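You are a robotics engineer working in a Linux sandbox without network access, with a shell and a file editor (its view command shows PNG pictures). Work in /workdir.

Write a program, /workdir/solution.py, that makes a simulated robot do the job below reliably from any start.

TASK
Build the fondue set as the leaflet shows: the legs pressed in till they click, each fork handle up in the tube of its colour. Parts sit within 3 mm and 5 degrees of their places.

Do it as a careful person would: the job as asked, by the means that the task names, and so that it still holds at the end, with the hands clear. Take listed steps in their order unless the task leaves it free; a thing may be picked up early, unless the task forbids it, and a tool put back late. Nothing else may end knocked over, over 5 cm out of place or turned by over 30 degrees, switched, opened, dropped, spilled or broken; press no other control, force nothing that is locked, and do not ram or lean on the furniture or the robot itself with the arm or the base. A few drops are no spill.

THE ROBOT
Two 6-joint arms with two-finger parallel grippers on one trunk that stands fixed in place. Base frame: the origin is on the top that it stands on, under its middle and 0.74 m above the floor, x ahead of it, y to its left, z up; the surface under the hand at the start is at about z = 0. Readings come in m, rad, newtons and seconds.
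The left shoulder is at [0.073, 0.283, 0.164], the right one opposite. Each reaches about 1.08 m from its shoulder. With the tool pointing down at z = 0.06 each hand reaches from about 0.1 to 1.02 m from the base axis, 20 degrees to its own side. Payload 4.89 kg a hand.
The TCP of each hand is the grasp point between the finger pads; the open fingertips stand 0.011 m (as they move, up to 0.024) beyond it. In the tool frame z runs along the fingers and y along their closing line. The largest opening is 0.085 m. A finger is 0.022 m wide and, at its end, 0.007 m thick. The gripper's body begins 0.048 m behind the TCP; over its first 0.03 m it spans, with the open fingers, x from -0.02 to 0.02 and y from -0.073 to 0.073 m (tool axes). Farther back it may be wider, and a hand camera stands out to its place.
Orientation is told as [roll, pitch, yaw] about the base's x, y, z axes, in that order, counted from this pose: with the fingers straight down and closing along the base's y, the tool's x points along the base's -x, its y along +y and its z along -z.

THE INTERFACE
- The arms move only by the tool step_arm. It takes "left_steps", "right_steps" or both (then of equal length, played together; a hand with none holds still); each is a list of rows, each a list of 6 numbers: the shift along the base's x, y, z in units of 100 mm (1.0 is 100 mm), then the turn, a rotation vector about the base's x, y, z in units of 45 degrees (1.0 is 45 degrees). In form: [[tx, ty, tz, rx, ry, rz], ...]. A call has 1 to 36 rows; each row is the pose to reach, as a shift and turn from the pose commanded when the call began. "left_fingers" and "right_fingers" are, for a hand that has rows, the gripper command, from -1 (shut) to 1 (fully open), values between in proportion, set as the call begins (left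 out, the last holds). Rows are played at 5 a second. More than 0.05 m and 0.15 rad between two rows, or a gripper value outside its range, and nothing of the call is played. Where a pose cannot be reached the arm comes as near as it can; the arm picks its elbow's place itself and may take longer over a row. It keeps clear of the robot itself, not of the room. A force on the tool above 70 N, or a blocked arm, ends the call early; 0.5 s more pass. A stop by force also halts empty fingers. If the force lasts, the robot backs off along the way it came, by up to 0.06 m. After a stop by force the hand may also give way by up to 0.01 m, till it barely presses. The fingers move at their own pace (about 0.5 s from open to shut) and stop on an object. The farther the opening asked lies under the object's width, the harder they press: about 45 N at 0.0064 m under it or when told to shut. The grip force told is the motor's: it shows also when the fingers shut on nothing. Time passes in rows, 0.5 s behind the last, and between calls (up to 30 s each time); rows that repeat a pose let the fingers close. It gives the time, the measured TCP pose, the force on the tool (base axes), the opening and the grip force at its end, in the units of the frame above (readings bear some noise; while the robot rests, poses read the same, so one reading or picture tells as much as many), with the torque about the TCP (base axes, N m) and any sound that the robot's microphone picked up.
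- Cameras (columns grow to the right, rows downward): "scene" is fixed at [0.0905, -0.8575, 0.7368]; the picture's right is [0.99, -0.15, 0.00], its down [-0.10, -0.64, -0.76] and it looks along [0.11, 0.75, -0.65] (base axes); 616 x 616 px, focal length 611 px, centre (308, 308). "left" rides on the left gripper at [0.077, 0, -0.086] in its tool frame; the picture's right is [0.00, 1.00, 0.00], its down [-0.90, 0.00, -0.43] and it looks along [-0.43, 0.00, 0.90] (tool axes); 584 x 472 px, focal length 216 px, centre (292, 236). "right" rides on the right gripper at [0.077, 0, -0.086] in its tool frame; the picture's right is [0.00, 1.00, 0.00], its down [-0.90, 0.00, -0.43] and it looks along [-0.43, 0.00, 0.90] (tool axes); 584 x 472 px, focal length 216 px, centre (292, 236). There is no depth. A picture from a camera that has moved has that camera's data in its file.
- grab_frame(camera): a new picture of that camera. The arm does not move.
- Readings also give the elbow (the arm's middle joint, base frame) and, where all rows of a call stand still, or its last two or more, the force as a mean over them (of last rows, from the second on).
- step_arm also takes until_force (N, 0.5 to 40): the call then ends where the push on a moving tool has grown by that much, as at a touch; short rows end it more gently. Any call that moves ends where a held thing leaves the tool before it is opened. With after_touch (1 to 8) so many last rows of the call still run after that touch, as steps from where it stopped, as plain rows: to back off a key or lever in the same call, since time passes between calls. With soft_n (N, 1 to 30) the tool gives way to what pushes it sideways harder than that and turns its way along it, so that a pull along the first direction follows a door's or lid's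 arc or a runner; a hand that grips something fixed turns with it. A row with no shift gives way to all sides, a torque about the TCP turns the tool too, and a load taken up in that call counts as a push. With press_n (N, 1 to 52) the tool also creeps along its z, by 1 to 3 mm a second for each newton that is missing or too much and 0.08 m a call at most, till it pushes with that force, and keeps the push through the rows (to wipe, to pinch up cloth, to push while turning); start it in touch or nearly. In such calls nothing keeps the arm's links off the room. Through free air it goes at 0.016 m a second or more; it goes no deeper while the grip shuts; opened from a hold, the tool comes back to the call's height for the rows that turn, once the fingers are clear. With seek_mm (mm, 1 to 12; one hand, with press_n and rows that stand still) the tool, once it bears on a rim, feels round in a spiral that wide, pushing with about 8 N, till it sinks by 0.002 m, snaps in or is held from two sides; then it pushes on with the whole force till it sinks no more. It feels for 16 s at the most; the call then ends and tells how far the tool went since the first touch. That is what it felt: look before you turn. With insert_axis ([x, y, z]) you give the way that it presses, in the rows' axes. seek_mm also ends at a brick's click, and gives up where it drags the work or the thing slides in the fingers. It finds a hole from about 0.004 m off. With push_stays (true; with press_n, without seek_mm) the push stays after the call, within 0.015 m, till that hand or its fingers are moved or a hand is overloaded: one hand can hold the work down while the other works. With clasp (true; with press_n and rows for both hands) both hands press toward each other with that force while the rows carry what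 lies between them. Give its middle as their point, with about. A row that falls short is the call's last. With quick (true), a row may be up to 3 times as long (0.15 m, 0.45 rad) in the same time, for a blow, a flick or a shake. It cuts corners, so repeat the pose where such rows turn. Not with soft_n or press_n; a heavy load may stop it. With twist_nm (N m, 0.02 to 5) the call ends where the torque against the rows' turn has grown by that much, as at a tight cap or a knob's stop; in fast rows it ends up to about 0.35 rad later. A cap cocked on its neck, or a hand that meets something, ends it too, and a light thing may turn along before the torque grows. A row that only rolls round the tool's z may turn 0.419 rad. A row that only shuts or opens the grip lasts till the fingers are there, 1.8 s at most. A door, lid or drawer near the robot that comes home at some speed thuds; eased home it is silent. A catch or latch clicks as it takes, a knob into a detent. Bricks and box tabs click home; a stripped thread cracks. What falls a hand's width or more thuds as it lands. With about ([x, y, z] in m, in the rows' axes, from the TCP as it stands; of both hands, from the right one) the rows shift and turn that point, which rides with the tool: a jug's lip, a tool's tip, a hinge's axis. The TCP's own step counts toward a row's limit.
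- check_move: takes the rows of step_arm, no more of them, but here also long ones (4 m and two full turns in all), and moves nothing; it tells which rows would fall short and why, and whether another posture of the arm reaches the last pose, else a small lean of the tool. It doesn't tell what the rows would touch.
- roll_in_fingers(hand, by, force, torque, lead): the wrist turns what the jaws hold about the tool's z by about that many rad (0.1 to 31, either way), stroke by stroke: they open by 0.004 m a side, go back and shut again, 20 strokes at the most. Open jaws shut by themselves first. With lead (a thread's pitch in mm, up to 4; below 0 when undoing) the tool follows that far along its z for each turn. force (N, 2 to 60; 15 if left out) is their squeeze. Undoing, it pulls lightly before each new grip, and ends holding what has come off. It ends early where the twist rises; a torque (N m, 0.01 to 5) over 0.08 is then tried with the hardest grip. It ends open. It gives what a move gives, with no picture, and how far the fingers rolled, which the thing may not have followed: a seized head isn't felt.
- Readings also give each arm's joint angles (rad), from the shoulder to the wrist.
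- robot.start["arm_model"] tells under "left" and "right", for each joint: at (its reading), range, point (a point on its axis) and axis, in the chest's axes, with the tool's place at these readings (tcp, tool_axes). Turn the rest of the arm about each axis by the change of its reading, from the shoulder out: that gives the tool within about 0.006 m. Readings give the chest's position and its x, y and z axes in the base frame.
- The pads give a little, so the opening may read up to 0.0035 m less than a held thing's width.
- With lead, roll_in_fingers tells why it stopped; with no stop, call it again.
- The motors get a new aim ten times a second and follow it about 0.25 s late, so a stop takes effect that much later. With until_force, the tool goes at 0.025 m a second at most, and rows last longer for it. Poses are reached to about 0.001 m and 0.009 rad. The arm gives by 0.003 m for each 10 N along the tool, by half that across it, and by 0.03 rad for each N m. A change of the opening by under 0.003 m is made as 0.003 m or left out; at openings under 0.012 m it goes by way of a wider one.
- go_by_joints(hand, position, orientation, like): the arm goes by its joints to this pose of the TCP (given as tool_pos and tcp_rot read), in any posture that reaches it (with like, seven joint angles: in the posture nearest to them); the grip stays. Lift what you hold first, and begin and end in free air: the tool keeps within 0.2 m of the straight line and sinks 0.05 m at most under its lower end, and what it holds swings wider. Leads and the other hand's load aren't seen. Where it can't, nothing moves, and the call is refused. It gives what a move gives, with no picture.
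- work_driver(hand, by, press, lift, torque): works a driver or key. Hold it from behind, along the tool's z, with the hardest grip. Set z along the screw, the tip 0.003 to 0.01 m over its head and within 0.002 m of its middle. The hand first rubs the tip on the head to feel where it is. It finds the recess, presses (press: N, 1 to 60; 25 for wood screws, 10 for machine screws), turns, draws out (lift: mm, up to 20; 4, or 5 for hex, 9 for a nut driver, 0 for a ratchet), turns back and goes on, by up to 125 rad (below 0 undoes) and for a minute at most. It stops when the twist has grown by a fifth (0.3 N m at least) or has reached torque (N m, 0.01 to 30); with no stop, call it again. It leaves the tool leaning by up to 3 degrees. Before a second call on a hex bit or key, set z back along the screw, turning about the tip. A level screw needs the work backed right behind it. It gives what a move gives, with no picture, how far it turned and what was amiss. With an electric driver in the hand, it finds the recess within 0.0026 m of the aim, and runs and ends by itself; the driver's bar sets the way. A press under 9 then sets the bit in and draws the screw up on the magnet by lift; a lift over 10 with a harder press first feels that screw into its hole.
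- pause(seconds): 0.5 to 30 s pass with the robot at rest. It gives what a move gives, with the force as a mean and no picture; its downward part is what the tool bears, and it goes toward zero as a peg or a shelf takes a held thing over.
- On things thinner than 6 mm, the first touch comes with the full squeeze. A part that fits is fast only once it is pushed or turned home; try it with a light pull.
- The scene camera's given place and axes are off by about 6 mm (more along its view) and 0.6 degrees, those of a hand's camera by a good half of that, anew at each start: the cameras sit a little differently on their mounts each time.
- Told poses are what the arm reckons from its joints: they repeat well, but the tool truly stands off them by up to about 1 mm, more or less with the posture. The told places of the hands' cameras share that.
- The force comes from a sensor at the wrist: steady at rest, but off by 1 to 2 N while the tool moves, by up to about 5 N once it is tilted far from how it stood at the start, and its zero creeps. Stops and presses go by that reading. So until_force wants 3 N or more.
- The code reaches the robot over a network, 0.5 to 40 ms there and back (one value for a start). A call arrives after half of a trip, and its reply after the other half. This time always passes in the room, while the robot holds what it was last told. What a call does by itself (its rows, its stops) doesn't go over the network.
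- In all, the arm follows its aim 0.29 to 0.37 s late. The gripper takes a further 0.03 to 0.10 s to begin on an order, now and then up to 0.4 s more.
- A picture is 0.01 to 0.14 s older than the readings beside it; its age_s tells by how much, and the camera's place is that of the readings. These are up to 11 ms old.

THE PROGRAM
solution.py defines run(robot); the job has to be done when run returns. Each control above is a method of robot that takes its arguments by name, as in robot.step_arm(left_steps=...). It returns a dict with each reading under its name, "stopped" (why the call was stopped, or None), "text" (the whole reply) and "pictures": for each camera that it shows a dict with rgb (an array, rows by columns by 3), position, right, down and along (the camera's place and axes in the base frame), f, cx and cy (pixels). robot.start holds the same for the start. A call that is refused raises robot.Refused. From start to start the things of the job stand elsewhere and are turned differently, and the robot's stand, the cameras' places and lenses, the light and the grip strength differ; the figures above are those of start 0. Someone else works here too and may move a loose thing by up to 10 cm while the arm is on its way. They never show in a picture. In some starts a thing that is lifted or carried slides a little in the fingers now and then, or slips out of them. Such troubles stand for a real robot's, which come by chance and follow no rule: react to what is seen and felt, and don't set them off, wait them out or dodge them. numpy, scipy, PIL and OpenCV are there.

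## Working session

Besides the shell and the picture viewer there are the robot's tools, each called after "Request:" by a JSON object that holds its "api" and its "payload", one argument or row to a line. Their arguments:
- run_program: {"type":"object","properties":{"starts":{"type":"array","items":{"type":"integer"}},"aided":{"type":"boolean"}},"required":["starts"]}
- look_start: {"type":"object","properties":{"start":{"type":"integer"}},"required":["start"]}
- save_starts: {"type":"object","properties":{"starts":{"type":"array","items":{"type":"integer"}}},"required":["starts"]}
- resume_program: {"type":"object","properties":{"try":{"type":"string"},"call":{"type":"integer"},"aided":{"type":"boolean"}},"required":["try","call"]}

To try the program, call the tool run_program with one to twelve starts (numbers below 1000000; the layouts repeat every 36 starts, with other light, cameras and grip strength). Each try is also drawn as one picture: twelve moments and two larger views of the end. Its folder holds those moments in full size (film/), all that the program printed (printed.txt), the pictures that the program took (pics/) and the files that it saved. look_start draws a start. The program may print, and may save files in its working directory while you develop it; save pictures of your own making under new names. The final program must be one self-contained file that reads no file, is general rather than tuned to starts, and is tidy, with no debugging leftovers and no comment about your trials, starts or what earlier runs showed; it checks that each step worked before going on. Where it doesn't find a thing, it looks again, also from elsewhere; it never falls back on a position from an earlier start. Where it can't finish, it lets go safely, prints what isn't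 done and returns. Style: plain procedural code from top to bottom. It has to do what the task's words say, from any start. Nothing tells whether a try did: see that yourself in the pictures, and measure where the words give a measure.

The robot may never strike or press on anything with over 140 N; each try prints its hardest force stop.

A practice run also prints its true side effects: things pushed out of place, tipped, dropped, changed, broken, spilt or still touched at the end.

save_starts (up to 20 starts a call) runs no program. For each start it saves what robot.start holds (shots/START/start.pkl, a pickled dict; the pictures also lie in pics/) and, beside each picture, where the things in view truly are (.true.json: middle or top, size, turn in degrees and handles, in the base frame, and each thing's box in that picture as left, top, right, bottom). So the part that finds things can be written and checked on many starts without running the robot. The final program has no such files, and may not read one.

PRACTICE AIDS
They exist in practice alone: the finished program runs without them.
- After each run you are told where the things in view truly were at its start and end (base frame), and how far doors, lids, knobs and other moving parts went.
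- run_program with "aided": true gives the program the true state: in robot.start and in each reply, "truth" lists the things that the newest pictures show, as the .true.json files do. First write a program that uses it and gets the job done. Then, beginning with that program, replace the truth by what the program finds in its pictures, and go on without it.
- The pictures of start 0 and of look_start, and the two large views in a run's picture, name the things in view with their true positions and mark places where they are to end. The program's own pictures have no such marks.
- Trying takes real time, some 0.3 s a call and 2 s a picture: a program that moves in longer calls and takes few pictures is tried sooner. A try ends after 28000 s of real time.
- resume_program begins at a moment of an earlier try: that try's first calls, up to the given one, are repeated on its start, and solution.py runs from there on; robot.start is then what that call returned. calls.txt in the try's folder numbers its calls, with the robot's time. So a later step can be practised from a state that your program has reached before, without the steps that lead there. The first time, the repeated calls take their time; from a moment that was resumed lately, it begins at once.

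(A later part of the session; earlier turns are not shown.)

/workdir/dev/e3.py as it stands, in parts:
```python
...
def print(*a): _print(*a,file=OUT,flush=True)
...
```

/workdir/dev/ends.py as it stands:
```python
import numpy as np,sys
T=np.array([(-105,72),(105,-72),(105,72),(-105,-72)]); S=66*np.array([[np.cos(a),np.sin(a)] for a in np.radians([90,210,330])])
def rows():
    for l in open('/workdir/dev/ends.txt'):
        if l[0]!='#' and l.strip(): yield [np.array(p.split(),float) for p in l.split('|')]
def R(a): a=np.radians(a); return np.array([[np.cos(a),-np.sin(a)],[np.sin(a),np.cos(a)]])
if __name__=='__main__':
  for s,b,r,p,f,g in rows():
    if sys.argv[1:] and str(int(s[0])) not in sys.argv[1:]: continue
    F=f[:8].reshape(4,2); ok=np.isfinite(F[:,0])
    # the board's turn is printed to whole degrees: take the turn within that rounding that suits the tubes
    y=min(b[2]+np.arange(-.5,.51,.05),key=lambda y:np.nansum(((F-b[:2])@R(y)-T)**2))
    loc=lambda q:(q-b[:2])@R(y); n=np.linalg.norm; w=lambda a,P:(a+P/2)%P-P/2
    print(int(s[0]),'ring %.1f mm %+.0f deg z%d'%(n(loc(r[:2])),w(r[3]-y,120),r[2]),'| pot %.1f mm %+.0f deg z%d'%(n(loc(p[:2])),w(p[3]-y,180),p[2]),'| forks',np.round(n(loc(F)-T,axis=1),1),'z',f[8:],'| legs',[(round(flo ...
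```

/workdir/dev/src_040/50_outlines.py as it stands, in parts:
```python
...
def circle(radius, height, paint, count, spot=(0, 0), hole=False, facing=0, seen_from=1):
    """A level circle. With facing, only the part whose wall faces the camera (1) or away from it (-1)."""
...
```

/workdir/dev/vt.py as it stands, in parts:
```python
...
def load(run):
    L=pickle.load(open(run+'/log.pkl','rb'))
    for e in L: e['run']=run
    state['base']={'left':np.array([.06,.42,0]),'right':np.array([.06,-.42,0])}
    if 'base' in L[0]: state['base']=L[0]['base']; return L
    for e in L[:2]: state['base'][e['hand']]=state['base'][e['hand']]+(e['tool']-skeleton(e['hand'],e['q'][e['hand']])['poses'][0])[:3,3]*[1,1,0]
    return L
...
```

```bash
cd /workdir && cat >> dev/ends.txt <<'EOF'
30 | 314 -25 -95 | 314 -25 109 -95 | 315 -25 137 -95 | 395 73 233 -123 377 -136 252 85 109 | 276 -79 65 380 -31 65 286 35 65
31 | 296 -86 -91 | 296 -86 109 -90 | 296 -86 137 89 | 368 18 223 -189 366 -192 225 20 109 | 362 -87 65 262 -143 65
32 | 366 -56 -77 | 365 -56 109 -77 | 366 -56 137 103 | 412 62 318 -174 459 -141 272 31 109 | 320 -8 65 346 -119 65
33 | 363 36 -83 | 363 36 109 -83 | 365 35 137 -83 | 421 149 305 -77 448 -59 280 131 109 | 323 88 65 337 -25 65
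34 | 285 30 -90 | 285 31 109 30 | 286 31 137 89 | 356 135 212 -75 356 -75 212 135 109 | 252 87 65 252 -27 65 351 30 65
35 | 417 125 -89 | 417 124 109 -89 | 417 125 137 -88 | 486 231 347 18 491 22 342 229 109 | 385 67 65 382 181 65
EOF
python3 dev/ends.py 30 31 32 33 34 35; cat dev/burner.py | head -40; OPENBLAS_NUM_THREADS=1 python3 dev/burner.py 30 31 32 33 34 35; cp solution.py dev/solution_v9_final.py
```

```text
30 ring 0.0 mm +0 deg z109 | pot 1.0 mm +0 deg z137 | forks [0.3 0.3 0.5 1. ] z [109.] | legs [(0.1, 65), (0.3, 65), (0.2, 65)]
31 ring 0.0 mm +1 deg z109 | pot 0.0 mm -0 deg z137 | forks [1.3 1.1 0.7 0.3] z [109.] | legs [(0.2, 65), (0.4, 65)]
32 ring 1.0 mm +0 deg z109 | pot 0.0 mm +0 deg z137 | forks [0.9 1.2 1.5 0.8] z [109.] | legs [(1.2, 65), (0.5, 65)]
33 ring 0.0 mm -0 deg z109 | pot 2.2 mm -0 deg z137 | forks [0.4 0.4 0.5 1.5] z [109.] | legs [(0.6, 65), (0.4, 65)]
34 ring 1.0 mm +0 deg z109 | pot 1.4 mm -1 deg z137 | forks [1. 1. 1. 1.] z [109.] | legs [(0.2, 65), (0.2, 65), (0.0, 65)]
35 ring 1.0 mm -0 deg z109 | pot 0.0 mm +1 deg z137 | forks [0.9 0.6 0.5 0.9] z [109.] | legs [(0.3, 65), (0.8, 65)]
# crops of the program's own pictures: the last ones that show cup, tin and crown on the board
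import sys,json,glob
exec(''.join(open(f).read() for f in sorted(glob.glob('/workdir/dev/src/[1-5]*.py'))))
sys.path.insert(0,'/workdir/dev'); from ends import rows
state['mount']={h:np.eye(4) for h in HANDS}; out=[]
B={int(r[0][0]):r[1] for r in rows()}
for s in sys.argv[1:]:
    run=sorted(glob.glob(f'/workdir/runs/*_start{s}'))[-1]; b=B[int(s)]; board=flat_pose(b[0]/1000,b[1]/1000,np.radians(b[2])); best={}
    for j in sorted(glob.glob(run+'/pics/*_[lr]*.json')):
        p=json.load(open(j)); C=shift(*p['position']); C[:3,:3]=np.transpose([p['right'],p['down'],p['along']])
        if apart(C,board)>.2 or C[2,3]>.36: continue
        rgb=cv2.imread(j[:-4]+'png')[:,:,::-1]; v={'hand':'left','told':C,'focal':float(p['f']),'centre':np.float32([p['cx'],p['cy']])-.5,'maps':paint_maps(balanced(rgb)),'sight':np.full(rgb.shape[:2],np.inf,np.float32)}
        sm=[cv2.GaussianBlur(l,(0,0),.8) for l in v['maps']]; sl=np.array([[cv2.Sobel(l,-1,k,1-k)/8 for l in sm] for k in (1,0)]).reshape(2,-1); v['slopes']=sl/np.sqrt((sl**2).sum(0)+.025**2)
        for key,n,thr in (('cup','cup',.33),('tin','tin',.27),('crown','crown',.27),('ring','ring',.36)):
            if agreement(v,OUTLINES[n],board@shift(z=SEAT[n]),NEARBY*.6)[0].max()>thr and (key!='ring' or 'crown' in best):
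                q=apply(inverse(C),apply(board,[0,0,SEAT[n]*.6+.015])); px=q[:2]/q[2]*p['f']+[p['cx'],p['cy']]; w=int((.2 if n=='ring' else .11)*p['f']/q[2])
                if key=='ring' and np.count_nonzero(v['maps'][PAINTS.index('orange')][max(int(px[1])-w//2,0):int(px[1])+w//2,max(int(px[0])-w//2,0):int(px[0])+w//2]>.2)>w*w*.02: continue
                if key=='cup' and 'tin' in best or key=='tin' and 'crown' in best: continue
                im=cv2.resize(cv2.getRectSubPix(np.ascontiguousarray(rgb[:,:,::-1]),(w,w),tuple(map(float,px))),(160,160),interpolation=cv2.INTER_CUBIC)
                cv2.putText(im,f"{s} {key} {j.split('/')[-1][:3]}",(2,12),0,.42,(255,0,255),1); best[key]=im
    out.append(np.hstack([best.get(k,np.zeros((160,160,3),np.uint8)) for k in ('cup','tin','crown','ring')]))
if len(out)%2: out.append(out[0]*0)
cv2.imwrite('/tmp/f.jpg',np.vstack([np.hstack(out[i:i+2]) for i in range(0,len(out),2)]),[1,90])
```

View /workdir/runs/044_start30/film.png

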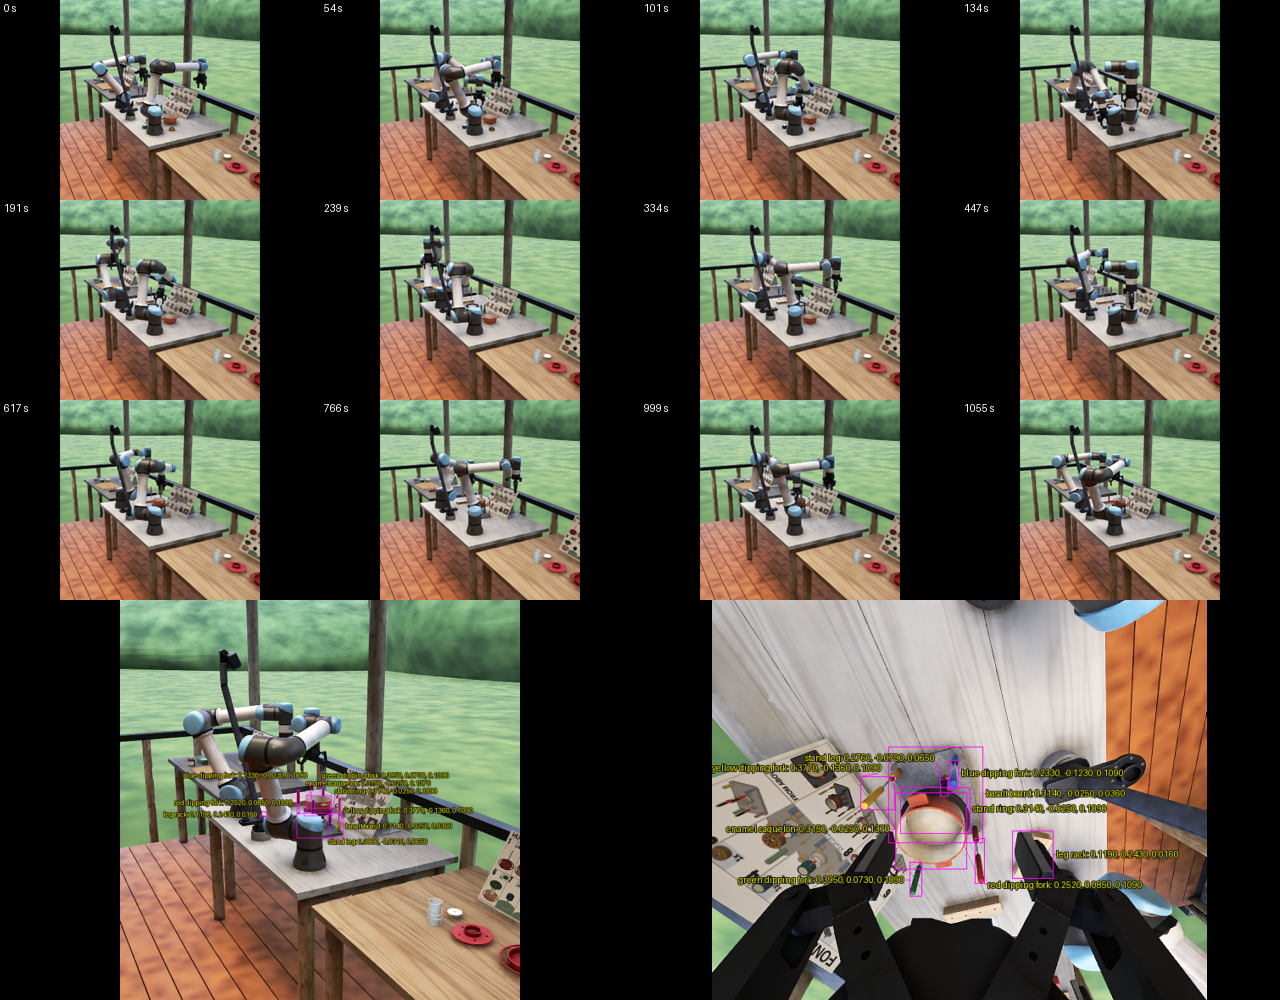

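View /tmp/f.jpg

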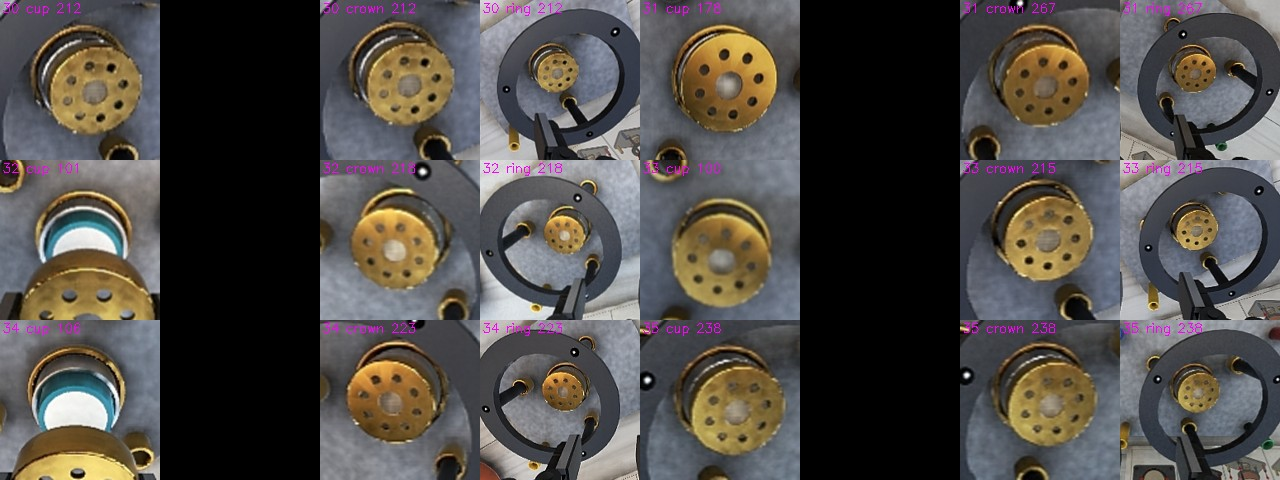

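```bash
cd /workdir && for s in 30 31 32 33 34 35; do echo "== $s"; cat runs/044_start$s/printed.txt | head -5; grep -i -c "click" runs/044_start$s/calls.txt; grep -i -E "thud|crack|knock" runs/044_start$s/calls.txt | cut -c1-200 | head -5; done; head -5 runs/044_start30/calls.txt | cut -c1-250
```

```text
== 30
The fondue set is built.
0
== 31
The fondue set is built.
0
== 32
The fondue set is built.
0
== 33
The fondue set is built.
0
== 34
The fondue set is built.
0
== 35
The fondue set is built.
0
1 1.5 s step_arm
2 4.1 s step_arm
3 8.2 s step_arm
4 8.2 s grab_frame
5 12.5 s step_arm
```

Request:
{"api": "run_program", "payload": {
  "starts": [504,506,508,510,512,514,516,518,520,522,524,529]
}}

```text
start 504: the program ran to its end; ended at 562 s after 320 calls; force stops 0; side effects: none; picture: runs/045_start504/film.png
truly, at the start (base frame, m): basalt board middle [0.359, -0.024, 0.036], turned -90.0 degrees; burner cup middle [0.208, -0.418, 0.012], turned 70.0 degrees; fuel tin middle [0.125, 0.031, 0.016], turned -59.0 degrees; flame crown middle [0.114, -0.153, 0.009], turned -116.0 degrees; stand ring middle [0.443, 0.233, 0.005], turned -90.0 degrees; enamel caquelon middle [0.377, -0.283, 0.035], turned -98.0 degrees; green dipping fork middle [0.315, 0.384, 0.101], turned -73.0 degrees; blue dipping fork middle [0.368, 0.4, 0.101], turned -73.0 degrees; yellow dipping fork middle [0.42, 0.417, 0.101], turned -73.0 degrees; red dipping fork middle [0.473, 0.433, 0.101], turned -73.0 degrees; stand leg middle [0.177, 0.284, 0.057], turned 124.0 degrees; stand leg middle [0.207, 0.238, 0.057], turned 124.0 degrees; stand leg middle [0.238, 0.192, 0.057], turned 124.0 degrees; leaflet middle [0.596, -0.134, 0.133], turned -86.0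 degrees; fork rack middle [0.394, 0.409, 0.016], turned 17.0 degrees; leg rack middle [0.207, 0.238, 0.016], turned -56.0 degrees
truly, at the end (base frame, m): basalt board middle [0.359, -0.024, 0.036], turned -90.0 degrees; burner cup middle [0.359, -0.024, 0.028], turned 175.0 degrees; flame crown middle [0.36, -0.024, 0.049], turned -117.0 degrees; stand ring middle [0.359, -0.025, 0.109], turned -90.0 degrees; enamel caquelon middle [0.36, -0.024, 0.137], turned -90.0 degrees; green dipping fork middle [0.432, 0.081, 0.109], turned -133.0 degrees; blue dipping fork middle [0.287, -0.127, 0.109], turned -147.0 degrees; yellow dipping fork middle [0.432, -0.129, 0.109], turned -132.0 degrees; red dipping fork middle [0.288, 0.081, 0.109], turned -118.0 degrees; stand leg middle [0.326, -0.082, 0.065], turned 79.0 degrees; stand leg middle [0.327, 0.033, 0.065], turned 94.0 degrees; stand leg middle [0.425, -0.025, 0.065], turned 93.0 degrees; fork rack middle [0.393, 0.409, 0.016], turned 17.0 degrees; leaflet middle [0.596, -0.134, 0.133], turned -86.0 degrees; leg rack middle [0.208, 0.238, 0.016], turned -56.0 degrees
The fondue set is built.

start 506: the program ran to its end; ended at 1192 s after 699 calls; force stops 0; side effects: none; picture: runs/045_start506/film.png
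truly, at the start (base frame, m): basalt board middle [0.284, 0.196, 0.036], turned -175.0 degrees; burner cup middle [0.152, -0.18, 0.012], turned -61.0 degrees; fuel tin middle [0.169, 0.018, 0.016], turned -135.0 degrees; flame crown middle [0.122, -0.297, 0.009], turned -148.0 degrees; stand ring middle [0.436, 0.419, 0.005], turned -100.0 degrees; enamel caquelon middle [0.373, -0.111, 0.035], turned -17.0 degrees; green dipping fork middle [0.334, 0.614, 0.101], turned -103.0 degrees; blue dipping fork middle [0.387, 0.601, 0.101], turned -103.0 degrees; yellow dipping fork middle [0.441, 0.588, 0.101], turned -103.0 degrees; red dipping fork middle [0.495, 0.576, 0.101], turned -103.0 degrees; stand leg middle [0.219, 0.505, 0.057], turned 98.0 degrees; stand leg middle [0.227, 0.45, 0.057], turned 98.0 degrees; stand leg middle [0.235, 0.396, 0.057], turned 98.0 degrees; fork rack middle [0.414, 0.595, 0.016], turned -13.0 degrees; leg rack middle [0.227, 0.45, 0.016], turned -82.0 degrees; leaflet middle [0.633, 0.04, 0.133], turned -96.0 degrees
truly, at the end (base frame, m): basalt board middle [0.284, 0.196, 0.036], turned -175.0 degrees; stand ring middle [0.283, 0.196, 0.109], turned -55.0 degrees; enamel caquelon middle [0.284, 0.196, 0.137], turned 4.0 degrees; green dipping fork middle [0.394, 0.133, 0.109], turned 171.0 degrees; blue dipping fork middle [0.172, 0.26, 0.109], turned 95.0 degrees; yellow dipping fork middle [0.185, 0.116, 0.109], turned 171.0 degrees; red dipping fork middle [0.382, 0.276, 0.109], turned -131.0 degrees; stand leg middle [0.224, 0.224, 0.065], turned 73.0 degrees
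The fondue set is built.

start 508: the program ran to its end; ended at 999 s after 612 calls; force stops 0; side effects: none; picture: runs/045_start508/film.png
truly, at the start (base frame, m): basalt board middle [0.345, 0.065, 0.036], turned -92.0 degrees; burner cup middle [0.057, -0.181, 0.012], turned 34.0 degrees; fuel tin middle [0.13, 0.026, 0.016], turned -143.0 degrees; flame crown middle [0.114, -0.281, 0.009], turned -173.0 degrees; stand ring middle [0.329, 0.353, 0.005], turned -52.0 degrees; enamel caquelon middle [0.362, -0.194, 0.035], turned 75.0 degrees; green dipping fork middle [0.282, 0.517, 0.101], turned -94.0 degrees; blue dipping fork middle [0.337, 0.513, 0.101], turned -94.0 degrees; yellow dipping fork middle [0.391, 0.51, 0.101], turned -94.0 degrees; red dipping fork middle [0.446, 0.506, 0.101], turned -94.0 degrees; stand leg middle [0.163, 0.259, 0.057], turned 92.0 degrees; stand leg middle [0.165, 0.204, 0.057], turned 92.0 degrees; stand leg middle [0.167, 0.149, 0.057], turned 92.0 degrees; leg rack middle [0.165, 0.204, 0.016], turned -88.0 degrees; leaflet middle [0.648, 0.165, 0.133], turned -87.0 degrees; fork rack middle [0.364, 0.511, 0.016], turned -4.0 degrees
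truly, at the end (base frame, m): basalt board middle [0.345, 0.065, 0.036], turned -92.0 degrees; stand ring middle [0.345, 0.064, 0.109], turned 28.0 degrees; enamel caquelon middle [0.345, 0.065, 0.137], turned 89.0 degrees; green dipping fork middle [0.421, 0.167, 0.109], turned -171.0 degrees; blue dipping fork middle [0.269, -0.038, 0.109], turned 174.0 degrees; yellow dipping fork middle [0.413, -0.043, 0.109], turned -172.0 degrees; red dipping fork middle [0.276, 0.172, 0.109], turned -155.0 degrees; stand leg middle [0.309, 0.009, 0.065], turned 120.0 degrees; stand leg middle [0.314, 0.123, 0.065], turned 120.0 degrees; fork rack middle [0.363, 0.512, 0.016], turned -4.0 degrees; leaflet middle [0.648, 0.165, 0.133], turned -87.0 degrees; leg rack middle [0.165, 0.204, 0.016], turned -88.0 degrees
The fondue set is built.

start 510: the program ran to its end; ended at 991 s after 529 calls; force stops 0; side effects: none; picture: runs/045_start510/film.png
truly, at the start (base frame, m): basalt board middle [0.236, 0.027, 0.036], turned 101.0 degrees; burner cup middle [0.452, -0.064, 0.012], turned -113.0 degrees; fuel tin middle [0.363, -0.389, 0.016], turned 174.0 degrees; flame crown middle [0.253, -0.4, 0.009], turned -9.0 degrees; stand ring middle [0.437, 0.276, 0.005], turned -165.0 degrees; enamel caquelon middle [0.394, -0.234, 0.035], turned -180.0 degrees; green dipping fork middle [0.327, 0.478, 0.101], turned -106.0 degrees; blue dipping fork middle [0.38, 0.462, 0.101], turned -106.0 degrees; yellow dipping fork middle [0.433, 0.447, 0.101], turned -106.0 degrees; red dipping fork middle [0.486, 0.431, 0.101], turned -106.0 degrees; stand leg middle [0.214, 0.348, 0.057], turned 85.0 degrees; stand leg middle [0.209, 0.294, 0.057], turned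 85.0 degrees; stand leg middle [0.204, 0.239, 0.057], turned 85.0 degrees; leaflet middle [0.656, 0.068, 0.133], turned -92.0 degrees; fork rack middle [0.406, 0.455, 0.016], turned -16.0 degrees; leg rack middle [0.209, 0.294, 0.016], turned -95.0 degrees
truly, at the end (base frame, m): basalt board middle [0.236, 0.027, 0.036], turned 101.0 degrees; stand ring middle [0.236, 0.027, 0.109], turned 101.0 degrees; enamel caquelon middle [0.235, 0.027, 0.137], turned -79.0 degrees; green dipping fork middle [0.186, -0.09, 0.109], turned 149.0 degrees; blue dipping fork middle [0.285, 0.143, 0.109], turned -171.0 degrees; yellow dipping fork middle [0.144, 0.115, 0.109], turned 178.0 degrees; red dipping fork middle [0.326, -0.062, 0.109], turned -170.0 degrees; stand leg middle [0.257, 0.089, 0.065], turned 81.0 degrees; stand leg middle [0.171, 0.014, 0.065], turned 83.0 degrees; leg rack middle [0.209, 0.294, 0.016], turned -95.0 degrees
The fondue set is built.

start 512: the program ran to its end; ended at 1124 s after 593 calls; force stops 0; side effects: none; picture: runs/045_start512/film.png
truly, at the start (base frame, m): basalt board middle [0.349, 0.103, 0.036], turned 180.0 degrees; burner cup middle [0.131, -0.031, 0.012], turned 106.0 degrees; fuel tin middle [0.315, -0.276, 0.016], turned -79.0 degrees; flame crown middle [0.056, -0.271, 0.009], turned -39.0 degrees; stand ring middle [0.342, 0.331, 0.005], turned -75.0 degrees; enamel caquelon middle [0.39, -0.108, 0.035], turned 156.0 degrees; green dipping fork middle [0.335, 0.485, 0.101], turned -82.0 degrees; blue dipping fork middle [0.39, 0.493, 0.101], turned -82.0 degrees; yellow dipping fork middle [0.444, 0.5, 0.101], turned -82.0 degrees; red dipping fork middle [0.499, 0.507, 0.101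], turned -82.0 degrees; stand leg middle [0.142, 0.22, 0.057], turned 116.0 degrees; stand leg middle [0.166, 0.17, 0.057], turned 116.0 degrees; leaflet middle [0.644, 0.089, 0.133], turned -86.0 degrees
truly, at the end (base frame, m): basalt board middle [0.349, 0.103, 0.036], turned 180.0 degrees; burner cup middle [0.349, 0.103, 0.028], turned 9.0 degrees; flame crown middle [0.35, 0.103, 0.049], turned 3.0 degrees; stand ring middle [0.35, 0.103, 0.109], turned -60.0 degrees; enamel caquelon middle [0.35, 0.103, 0.137], turned 180.0 degrees; green dipping fork middle [0.453, 0.031, 0.109], turned -156.0 degrees; blue dipping fork middle [0.245, 0.176, 0.109], turned -142.0 degrees; yellow dipping fork middle [0.244, 0.032, 0.109], turned -168.0 degrees; stand leg middle [0.292, 0.136, 0.065], turned 103.0 degrees; stand leg middle [0.407, 0.136, 0.065], turned 85.0 degrees; stand leg middle [0.349, 0.037, 0.065], turned 85.0 degrees; leg rack middle [0.142, 0.219, 0.016], turned -64.0 degrees
The fondue set is built.

start 514: the program ran to its end; ended at 1083 s after 642 calls; force stops 0; side effects: none; picture: runs/045_start514/film.png
truly, at the start (base frame, m): basalt board middle [0.392, 0.065, 0.036], turned -108.0 degrees; fuel tin middle [0.234, -0.186, 0.016], turned 64.0 degrees; flame crown middle [0.237, -0.302, 0.009], turned -142.0 degrees; stand ring middle [0.413, 0.323, 0.005], turned 77.0 degrees; enamel caquelon middle [0.421, -0.195, 0.035], turned -99.0 degrees; green dipping fork middle [0.181, 0.505, 0.101], turned -92.0 degrees; blue dipping fork middle [0.236, 0.502, 0.101], turned -92.0 degrees; yellow dipping fork middle [0.291, 0.5, 0.101], turned -92.0 degrees; red dipping fork middle [0.346, 0.498, 0.101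], turned -92.0 degrees; stand leg middle [0.156, 0.311, 0.057], turned 121.0 degrees; stand leg middle [0.185, 0.264, 0.057], turned 121.0 degrees; stand leg middle [0.213, 0.216, 0.057], turned 121.0 degrees; leaflet middle [0.652, 0.106, 0.133], turned -91.0 degrees; leg rack middle [0.185, 0.264, 0.016], turned -59.0 degrees
truly, at the end (base frame, m): basalt board middle [0.392, 0.065, 0.036], turned -108.0 degrees; burner cup middle [0.392, 0.065, 0.028], turned -152.0 degrees; flame crown middle [0.391, 0.066, 0.049], turned -113.0 degrees; stand ring middle [0.392, 0.065, 0.109], turned 133.0 degrees; enamel caquelon middle [0.393, 0.066, 0.137], turned -107.0 degrees; green dipping fork middle [0.492, 0.144, 0.109], turned -140.0 degrees; blue dipping fork middle [0.292, -0.013, 0.109], turned 173.0 degrees; yellow dipping fork middle [0.429, -0.056, 0.109], turned -171.0 degrees; red dipping fork middle [0.355, 0.188, 0.109], turned -153.0 degrees; stand leg middle [0.343, 0.021, 0.065], turned 163.0 degrees; stand leg middle [0.378, 0.13, 0.065], turned 178.0 degrees; leg rack middle [0.185, 0.264, 0.016], turned -59.0 degrees; leaflet middle [0.652, 0.106, 0.133], turned -91.0 degrees
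The fondue set is built.

start 516: the program ran to its end; ended at 1297 s after 655 calls; force stops 0; side effects: none; picture: runs/045_start516/film.png
truly, at the start (base frame, m): basalt board middle [0.323, 0.174, 0.036], turned 2.0 degrees; burner cup middle [0.306, -0.209, 0.012], turned -136.0 degrees; fuel tin middle [0.285, -0.097, 0.016], turned 33.0 degrees; flame crown middle [0.083, -0.079, 0.009], turned 163.0 degrees; stand ring middle [0.425, 0.397, 0.005], turned -71.0 degrees; enamel caquelon middle [0.427, -0.063, 0.035], turned -90.0 degrees; green dipping fork middle [0.168, 0.565, 0.101], turned -77.0 degrees; blue dipping fork middle [0.221, 0.578, 0.101], turned -77.0 degrees; yellow dipping fork middle [0.275, 0.59, 0.101], turned -77.0 degrees; red dipping fork middle [0.328, 0.603, 0.101], turned -77.0 degrees; stand leg middle [0.215, 0.401, 0.057], turned 97.0 degrees; stand leg middle [0.222, 0.346, 0.057], turned 97.0 degrees; fork rack middle [0.248, 0.584, 0.016], turned 13.0 degrees; leaflet middle [0.652, 0.23, 0.133], turned -88.0 degrees
truly, at the end (base frame, m): basalt board middle [0.323, 0.174, 0.036], turned 2.0 degrees; stand ring middle [0.323, 0.173, 0.109], turned -118.0 degrees; enamel caquelon middle [0.324, 0.173, 0.137], turned 2.0 degrees; green dipping fork middle [0.216, 0.241, 0.109], turned -150.0 degrees; blue dipping fork middle [0.431, 0.106, 0.109], turned -174.0 degrees; yellow dipping fork middle [0.425, 0.249, 0.109], turned -149.0 degrees; red dipping fork middle [0.222, 0.098, 0.109], turned -178.0 degrees; stand leg middle [0.267, 0.139, 0.065], turned 74.0 degrees; stand leg middle [0.321, 0.24, 0.065], turned 84.0 degrees; leg rack middle [0.215, 0.401, 0.016], turned -84.0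 degrees; leaflet middle [0.652, 0.23, 0.133], turned -88.0 degrees
The fondue set is built.

start 518: the program ran to its end; ended at 756 s after 426 calls; force stops 0; side effects: none; picture: runs/045_start518/film.png
truly, at the start (base frame, m): basalt board middle [0.348, 0.157, 0.036], turned 101.0 degrees; burner cup middle [0.255, -0.151, 0.012], turned 48.0 degrees; fuel tin middle [0.404, -0.274, 0.016], turned 42.0 degrees; flame crown middle [0.16, 0.087, 0.009], turned 76.0 degrees; stand ring middle [0.448, 0.427, 0.005], turned -74.0 degrees; enamel caquelon middle [0.413, -0.09, 0.035], turned -89.0 degrees; green dipping fork middle [0.157, 0.596, 0.101], turned -99.0 degrees; blue dipping fork middle [0.211, 0.588, 0.101], turned -99.0 degrees; yellow dipping fork middle [0.265, 0.579, 0.101], turned -99.0 degrees; red dipping fork middle [0.32, 0.57, 0.101], turned -99.0 degrees; stand leg middle [0.207, 0.457, 0.057], turned 88.0 degrees; stand leg middle [0.205, 0.402, 0.057], turned 88.0 degrees; stand leg middle [0.204, 0.347, 0.057], turned 88.0 degrees; leaflet middle [0.625, 0.078, 0.133], turned -91.0 degrees
truly, at the end (base frame, m): basalt board middle [0.348, 0.157, 0.036], turned 101.0 degrees; burner cup middle [0.348, 0.157, 0.028], turned 70.0 degrees; flame crown middle [0.348, 0.157, 0.049], turned 102.0 degrees; stand ring middle [0.348, 0.158, 0.109], turned -139.0 degrees; enamel caquelon middle [0.348, 0.156, 0.137], turned -79.0 degrees; green dipping fork middle [0.296, 0.041, 0.109], turned 122.0 degrees; blue dipping fork middle [0.399, 0.274, 0.109], turned 141.0 degrees; yellow dipping fork middle [0.257, 0.248, 0.109], turned -178.0 degrees; red dipping fork middle [0.439, 0.067, 0.109], turned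 167.0 degrees; stand leg middle [0.283, 0.145, 0.065], turned 67.0 degrees; stand leg middle [0.37, 0.219, 0.065], turned 22.0 degrees; leg rack middle [0.206, 0.402, 0.016], turned -92.0 degrees; leaflet middle [0.625, 0.078, 0.133], turned -91.0 degrees
The fondue set is built.

start 520: the program ran to its end; ended at 1227 s after 691 calls; force stops 0; side effects: none; picture: runs/045_start520/film.png
truly, at the start (base frame, m): basalt board middle [0.339, -0.093, 0.036], turned -86.0 degrees; burner cup middle [0.208, -0.304, 0.012], turned 39.0 degrees; flame crown middle [0.186, -0.154, 0.009], turned -12.0 degrees; stand ring middle [0.414, 0.157, 0.005], turned -75.0 degrees; enamel caquelon middle [0.396, -0.373, 0.035], turned -87.0 degrees; green dipping fork middle [0.269, 0.319, 0.101], turned -67.0 degrees; blue dipping fork middle [0.32, 0.343, 0.101], turned -67.0 degrees; yellow dipping fork middle [0.37, 0.362, 0.101], turned -67.0 degrees; red dipping fork middle [0.421, 0.383, 0.101], turned -67.0 degrees; stand leg middle [0.185, 0.218, 0.057], turned 99.0 degrees; stand leg middle [0.193, 0.164, 0.057], turned 99.0 degrees; stand leg middle [0.201, 0.109, 0.057], turned 99.0 degrees; leaflet middle [0.646, -0.163, 0.133], turned -88.0 degrees; fork rack middle [0.345, 0.351, 0.016], turned 23.0 degrees
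truly, at the end (base frame, m): basalt board middle [0.338, -0.092, 0.036], turned -85.0 degrees; stand ring middle [0.338, -0.091, 0.109], turned -85.0 degrees; enamel caquelon middle [0.338, -0.092, 0.137], turned -85.0 degrees; green dipping fork middle [0.401, 0.019, 0.109], turned -123.0 degrees; blue dipping fork middle [0.276, -0.202, 0.109], turned -134.0 degrees; yellow dipping fork middle [0.418, -0.191, 0.109], turned -119.0 degrees; red dipping fork middle [0.258, 0.007, 0.109], turned -124.0 degrees; stand leg middle [0.31, -0.152, 0.065], turned 73.0 degrees; leg rack middle [0.193, 0.164, 0.016], turned -81.0 degrees; fork rack middle [0.345, 0.351, 0.016], turned 23.0 degrees
The fondue set is built.

start 522: the program ran to its end; ended at 980 s after 582 calls; force stops 0; side effects: none; picture: runs/045_start522/film.png
truly, at the start (base frame, m): basalt board middle [0.372, -0.015, 0.036], turned -176.0 degrees; burner cup middle [0.217, -0.182, 0.012], turned -46.0 degrees; fuel tin middle [0.217, -0.293, 0.016], turned -100.0 degrees; flame crown middle [0.251, -0.415, 0.009], turned -24.0 degrees; stand ring middle [0.354, 0.221, 0.005], turned -69.0 degrees; enamel caquelon middle [0.382, -0.261, 0.035], turned -103.0 degrees; green dipping fork middle [0.285, 0.4, 0.101], turned -92.0 degrees; blue dipping fork middle [0.34, 0.398, 0.101], turned -92.0 degrees; yellow dipping fork middle [0.395, 0.396, 0.101], turned -92.0 degrees; red dipping fork middle [0.45, 0.394, 0.101], turned -92.0 degrees; stand leg middle [0.147, 0.157, 0.057], turned 107.0 degrees; stand leg middle [0.163, 0.105, 0.057], turned 107.0 degrees; stand leg middle [0.18, 0.052, 0.057], turned 107.0 degrees; fork rack middle [0.368, 0.397, 0.016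], turned -2.0 degrees; leaflet middle [0.648, -0.033, 0.133], turned -92.0 degrees
truly, at the end (base frame, m): basalt board middle [0.372, -0.015, 0.036], turned -176.0 degrees; stand ring middle [0.372, -0.016, 0.109], turned -56.0 degrees; enamel caquelon middle [0.372, -0.016, 0.137], turned 4.0 degrees; green dipping fork middle [0.481, -0.081, 0.109], turned -164.0 degrees; blue dipping fork middle [0.262, 0.049, 0.109], turned -162.0 degrees; yellow dipping fork middle [0.273, -0.095, 0.109], turned -163.0 degrees; red dipping fork middle [0.471, 0.063, 0.109], turned -131.0 degrees; stand leg middle [0.377, -0.081, 0.065], turned 110.0 degrees; stand leg middle [0.313, 0.014, 0.065], turned 111.0 degrees; stand leg middle [0.427, 0.021, 0.065], turned 81.0 degrees; fork rack middle [0.367, 0.397, 0.016], turned -2.0 degrees; leg rack middle [0.163, 0.104, 0.016], turned -72.0 degrees
The fondue set is built.

start 524: the program ran to its end; ended at 930 s after 546 calls; force stops 0; side effects: none; picture: runs/045_start524/film.png
truly, at the start (base frame, m): basalt board middle [0.228, -0.01, 0.036], turned -4.0 degrees; burner cup middle [0.425, 0.039, 0.012], turned -44.0 degrees; fuel tin middle [0.235, -0.211, 0.016], turned 176.0 degrees; stand ring middle [0.359, 0.204, 0.005], turned 13.0 degrees; enamel caquelon middle [0.407, -0.227, 0.035], turned 166.0 degrees; green dipping fork middle [0.401, 0.37, 0.101], turned -59.0 degrees; blue dipping fork middle [0.448, 0.398, 0.101], turned -59.0 degrees; yellow dipping fork middle [0.495, 0.427, 0.101], turned -59.0 degrees; red dipping fork middle [0.543, 0.455, 0.101], turned -59.0 degrees; stand leg middle [0.201, 0.354, 0.057], turned 68.0 degrees; stand leg middle [0.18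, 0.303, 0.057], turned 68.0 degrees; stand leg middle [0.16, 0.251, 0.057], turned 68.0 degrees; leaflet middle [0.651, 0.069, 0.133], turned -91.0 degrees; leg rack middle [0.18, 0.302, 0.016], turned -112.0 degrees; fork rack middle [0.472, 0.412, 0.016], turned 31.0 degrees
truly, at the end (base frame, m): basalt board middle [0.228, -0.01, 0.036], turned -4.0 degrees; burner cup middle [0.228, -0.01, 0.028], turned -49.0 degrees; flame crown middle [0.228, -0.01, 0.049], turned 76.0 degrees; stand ring middle [0.228, -0.01, 0.109], turned -4.0 degrees; enamel caquelon middle [0.228, -0.011, 0.137], turned 175.0 degrees; green dipping fork middle [0.128, 0.07, 0.109], turned -139.0 degrees; blue dipping fork middle [0.327, -0.089, 0.109], turned -123.0 degrees; yellow dipping fork middle [0.338, 0.053, 0.109], turned -110.0 degrees; red dipping fork middle [0.119, -0.073, 0.109], turned -141.0 degrees; stand leg middle [0.282, -0.047, 0.065], turned 4.0 degrees; stand leg middle [0.168, -0.039, 0.065], turned 50.0 degrees; leg rack middle [0.18, 0.303, 0.016], turned -112.0 degrees
The fondue set is built.

start 529: the program ran to its end; ended at 883 s after 501 calls; force stops 0; side effects: none; picture: runs/045_start529/film.png
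truly, at the start (base frame, m): basalt board middle [0.381, 0.14, 0.036], turned -90.0 degrees; burner cup middle [0.219, -0.066, 0.012], turned -65.0 degrees; flame crown middle [0.179, -0.331, 0.009], turned 117.0 degrees; stand ring middle [0.425, 0.41, 0.005], turned 168.0 degrees; enamel caquelon middle [0.384, -0.159, 0.035], turned -110.0 degrees; green dipping fork middle [0.297, 0.628, 0.101], turned -112.0 degrees; blue dipping fork middle [0.348, 0.607, 0.101], turned -112.0 degrees; yellow dipping fork middle [0.399, 0.587, 0.101], turned -112.0 degrees; red dipping fork middle [0.45, 0.566, 0.101], turned -112.0 degrees; stand leg middle [0.276, 0.456, 0.057], turned 84.0 degrees; stand leg middle [0.27, 0.401, 0.057], turned 84.0 degrees; stand leg middle [0.263, 0.347, 0.057], turned 84.0 degrees; leaflet middle [0.605, 0.088, 0.133], turned -86.0 degrees
truly, at the end (base frame, m): basalt board middle [0.381, 0.14, 0.036], turned -90.0 degrees; burner cup middle [0.381, 0.14, 0.028], turned -64.0 degrees; flame crown middle [0.382, 0.14, 0.049], turned -168.0 degrees; stand ring middle [0.382, 0.14, 0.109], turned 150.0 degrees; enamel caquelon middle [0.382, 0.14, 0.137], turned -90.0 degrees; green dipping fork middle [0.453, 0.245, 0.109], turned -169.0 degrees; blue dipping fork middle [0.31, 0.034, 0.109], turned 144.0 degrees; yellow dipping fork middle [0.454, 0.034, 0.109], turned -154.0 degrees; red dipping fork middle [0.309, 0.245, 0.109], turned -171.0 degrees; stand leg middle [0.349, 0.082, 0.065], turned 9.0 degrees; stand leg middle [0.348, 0.197, 0.065], turned 69.0 degrees; stand leg middle [0.447, 0.14, 0.065], turned -6.0 degrees; leg rack middle [0.27, 0.402, 0.016], turned -96.0 degrees; leaflet middle [0.605, 0.088, 0.133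], turned -86.0 degrees
The fondue set is built.
```

```bash
cd /workdir && cat >> dev/ends.txt <<'EOF'
504 | 359 -24 -90 | 359 -25 109 -90 | 360 -24 137 -90 | 432 81 287 -127 432 -129 288 81 109 | 326 -82 65 327 33 65 425 -25 65
506 | 284 196 -175 | 283 196 109 -55 | 284 196 137 4 | 394 133 172 260 185 116 382 276 109 | 224 224 65
508 | 345 65 -92 | 345 64 109 28 | 345 65 137 89 | 421 167 269 -38 413 -43 276 172 109 | 309 9 65 314 123 65
510 | 236 27 101 | 236 27 109 101 | 235 27 137 -79 | 186 -90 285 143 144 115 326 -62 109 | 257 89 65 171 14 65
512 | 349 103 180 | 350 103 109 -60 | 350 103 137 180 | 453 31 245 176 244 32 nan nan 109 | 292 136 65 407 136 65 349 37 65
514 | 392 65 -108 | 392 65 109 133 | 393 66 137 -107 | 492 144 292 -13 429 -56 355 188 109 | 343 21 65 378 130 65
516 | 323 174 2 | 323 173 109 -118 | 324 173 137 2 | 216 241 431 106 425 249 222 98 109 | 267 139 65 321 240 65
518 | 348 157 101 | 348 158 109 -139 | 348 156 137 -79 | 296 41 399 274 257 248 439 67 109 | 283 145 65 370 219 65
520 | 338 -92 -85 | 338 -91 109 -85 | 338 -92 137 -85 | 401 19 276 -202 418 -191 258 7 109 | 310 -152 65
522 | 372 -15 -176 | 372 -16 109 -56 | 372 -16 137 4 | 481 -81 262 49 273 -95 471 63 109 | 377 -81 65 313 14 65 427 21 65
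524 | 228 -10 -4 | 228 -10 109 -4 | 228 -11 137 175 | 128 70 327 -89 338 53 119 -73 109 | 282 -47 65 168 -39 65
529 | 381 140 -90 | 382 140 109 150 | 382 140 137 -90 | 453 245 310 34 454 34 309 245 109 | 349 82 65 348 197 65 447 140 65
EOF
S="504 506 508 510 512 514 516 518 520 522 524 529"; python3 dev/ends.py $S; OPENBLAS_NUM_THREADS=1 python3 dev/burner.py $S; ls runs/045_start512 runs/045_start512/film; ls runs/045_start512/pics | tail -8
```

```text
504 ring 1.0 mm +0 deg z109 | pot 1.0 mm +0 deg z137 | forks [0.7 1.8 1.4 0.7] z [109.] | legs [(1.0, 65), (0.8, 65), (0.8, 65)]
506 ring 1.0 mm +0 deg z109 | pot 0.0 mm -1 deg z137 | forks [0.6 1.7 0.3 0.9] z [109.] | legs [(0.4, 65)]
508 ring 1.0 mm +0 deg z109 | pot 0.0 mm +1 deg z137 | forks [0.5 0.7 0.5 0.9] z [109.] | legs [(1.0, 65), (0.3, 65)]
510 ring 0.0 mm -0 deg z109 | pot 1.0 mm -0 deg z137 | forks [0.2 1.4 1.  1.4] z [109.] | legs [(0.6, 65), (0.3, 65)]
512 ring 1.0 mm +0 deg z109 | pot 1.0 mm +0 deg z137 | forks [0.9 0.6 0.6 nan] z [109.] | legs [(0.4, 65), (0.7, 65), (0.5, 65)]
514 ring 0.0 mm +0 deg z109 | pot 1.4 mm +0 deg z137 | forks [0.6 0.5 0.8 1.2] z [109.] | legs [(0.7, 65), (0.6, 65)]
516 ring 1.0 mm -0 deg z109 | pot 1.4 mm -0 deg z137 | forks [1.1 0.3 1.1 1.1] z [109.] | legs [(0.3, 65), (0.6, 65)]
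518 ring 1.0 mm +0 deg z109 | pot 1.0 mm +0 deg z137 | forks [0.8 0.6 1.4 0.8] z [109.] | legs [(0.2, 65), (0.3, 65)]
520 ring 1.0 mm +0 deg z109 | pot 0.0 mm +0 deg z137 | forks [0.5 1.3 0.4 0.4] z [109.] | legs [(0.4, 65)]
522 ring 1.0 mm +0 deg z109 | pot 1.0 mm +0 deg z137 | forks [1.6 0.7 1.2 1.3] z [109.] | legs [(0.5, 65), (0.3, 65), (0.9, 65)]
524 ring 0.0 mm +0 deg z109 | pot 1.0 mm -1 deg z137 | forks [0.8 0.8 0.8 1.4] z [109.] | legs [(0.5, 65), (0.7, 65)]
529 ring 1.0 mm -0 deg z109 | pot 1.0 mm -0 deg z137 | forks [0.4 1.  1.4 0.4] z [109.] | legs [(1.1, 65), (0.2, 65), (0.2, 65)]
runs/045_start512:
calls.txt
film
film.png
pics
printed.txt
solution.py

runs/045_start512/film:
00_0s.png
01_63s.png
02_103s.png
03_131s.png
04_185s.png
05_265s.png
06_372s.png
07_512s.png
08_707s.png
09_843s.png
10_998s.png
11_1124s.png
639_left.json
639_left.png
641_left.json
641_left.png
643_left.json
643_left.png
645_left.json
645_left.png
```

View /workdir/runs/045_start512/film.png

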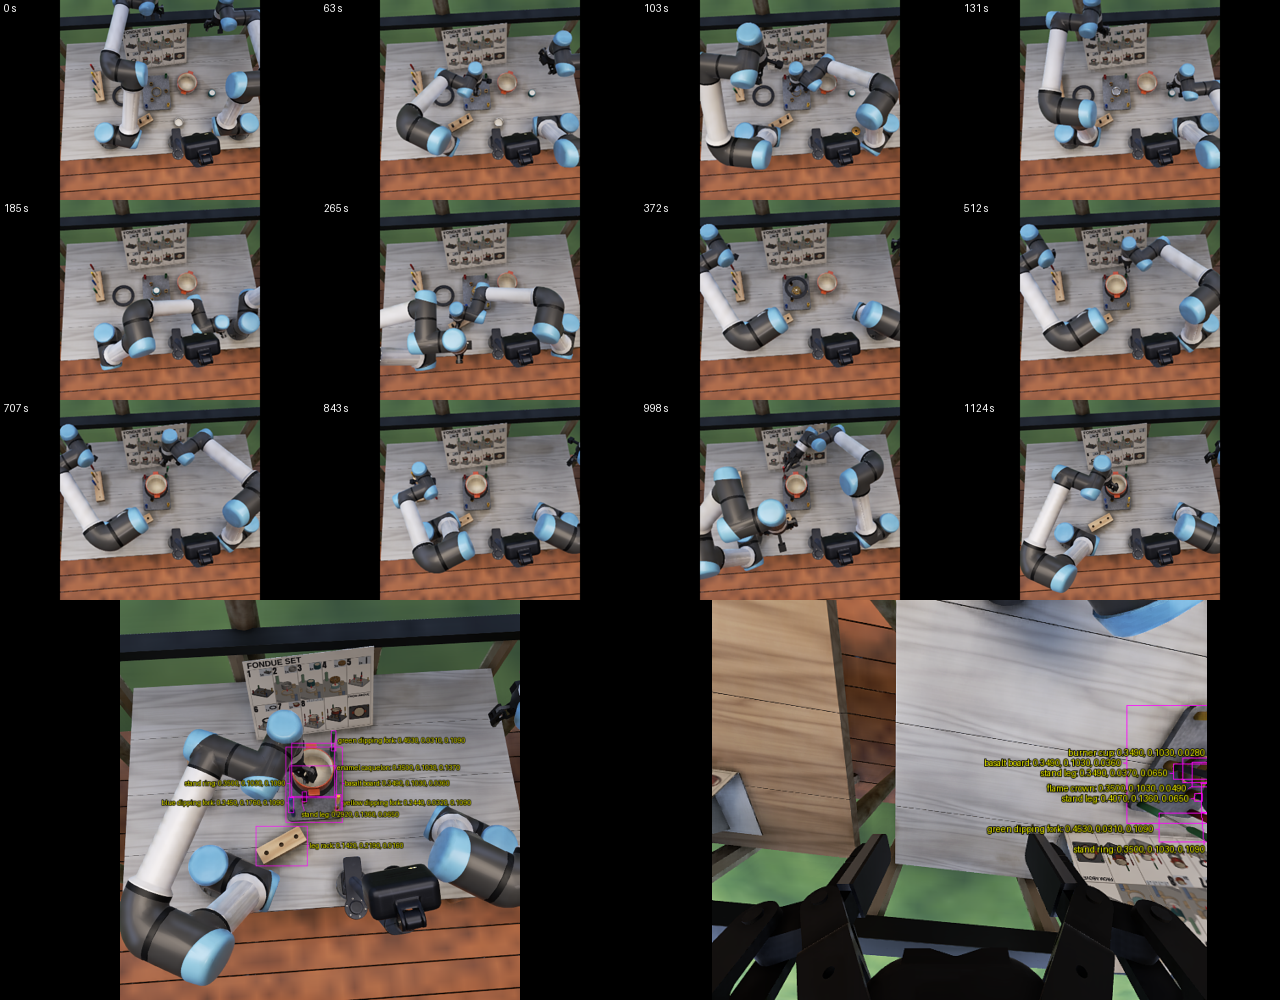

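```bash
cd /workdir && OPENBLAS_NUM_THREADS=1 python3 - <<'EOF'
import json,glob,cv2,numpy as np
run='runs/045_start512'
js=sorted(glob.glob(run+'/pics/*_[lr]*.json'))[-6:]
b=np.array([.349,.103]); a=np.radians(180); R=np.array([[np.cos(a),-np.sin(a)],[np.sin(a),np.cos(a)]])
t=b+R@np.array([-.105,-.072])
ims=[]
for j in js:
    p=json.load(open(j)); im=cv2.imread(j[:-4]+'png'); M=np.array([p['right'],p['down'],p['along']])
    for z in (.03,.07,.11,.15,.195):
        q=M@(np.r_[t,z]-p['position']); px=q[:2]/q[2]*p['f']+[p['cx'],p['cy']]
        cv2.circle(im,tuple(int(round(v)) for v in px),1,(255,255,0),-1)
    cv2.putText(im,j.split('/')[-1],(4,16),0,.5,(255,0,255),1); ims.append(im)
cv2.imwrite('/tmp/g.jpg',np.vstack([np.hstack(ims[i:i+3]) for i in (0,3)]),[1,88])
print(t)
EOF
```

```text
[0.454 0.175]
```

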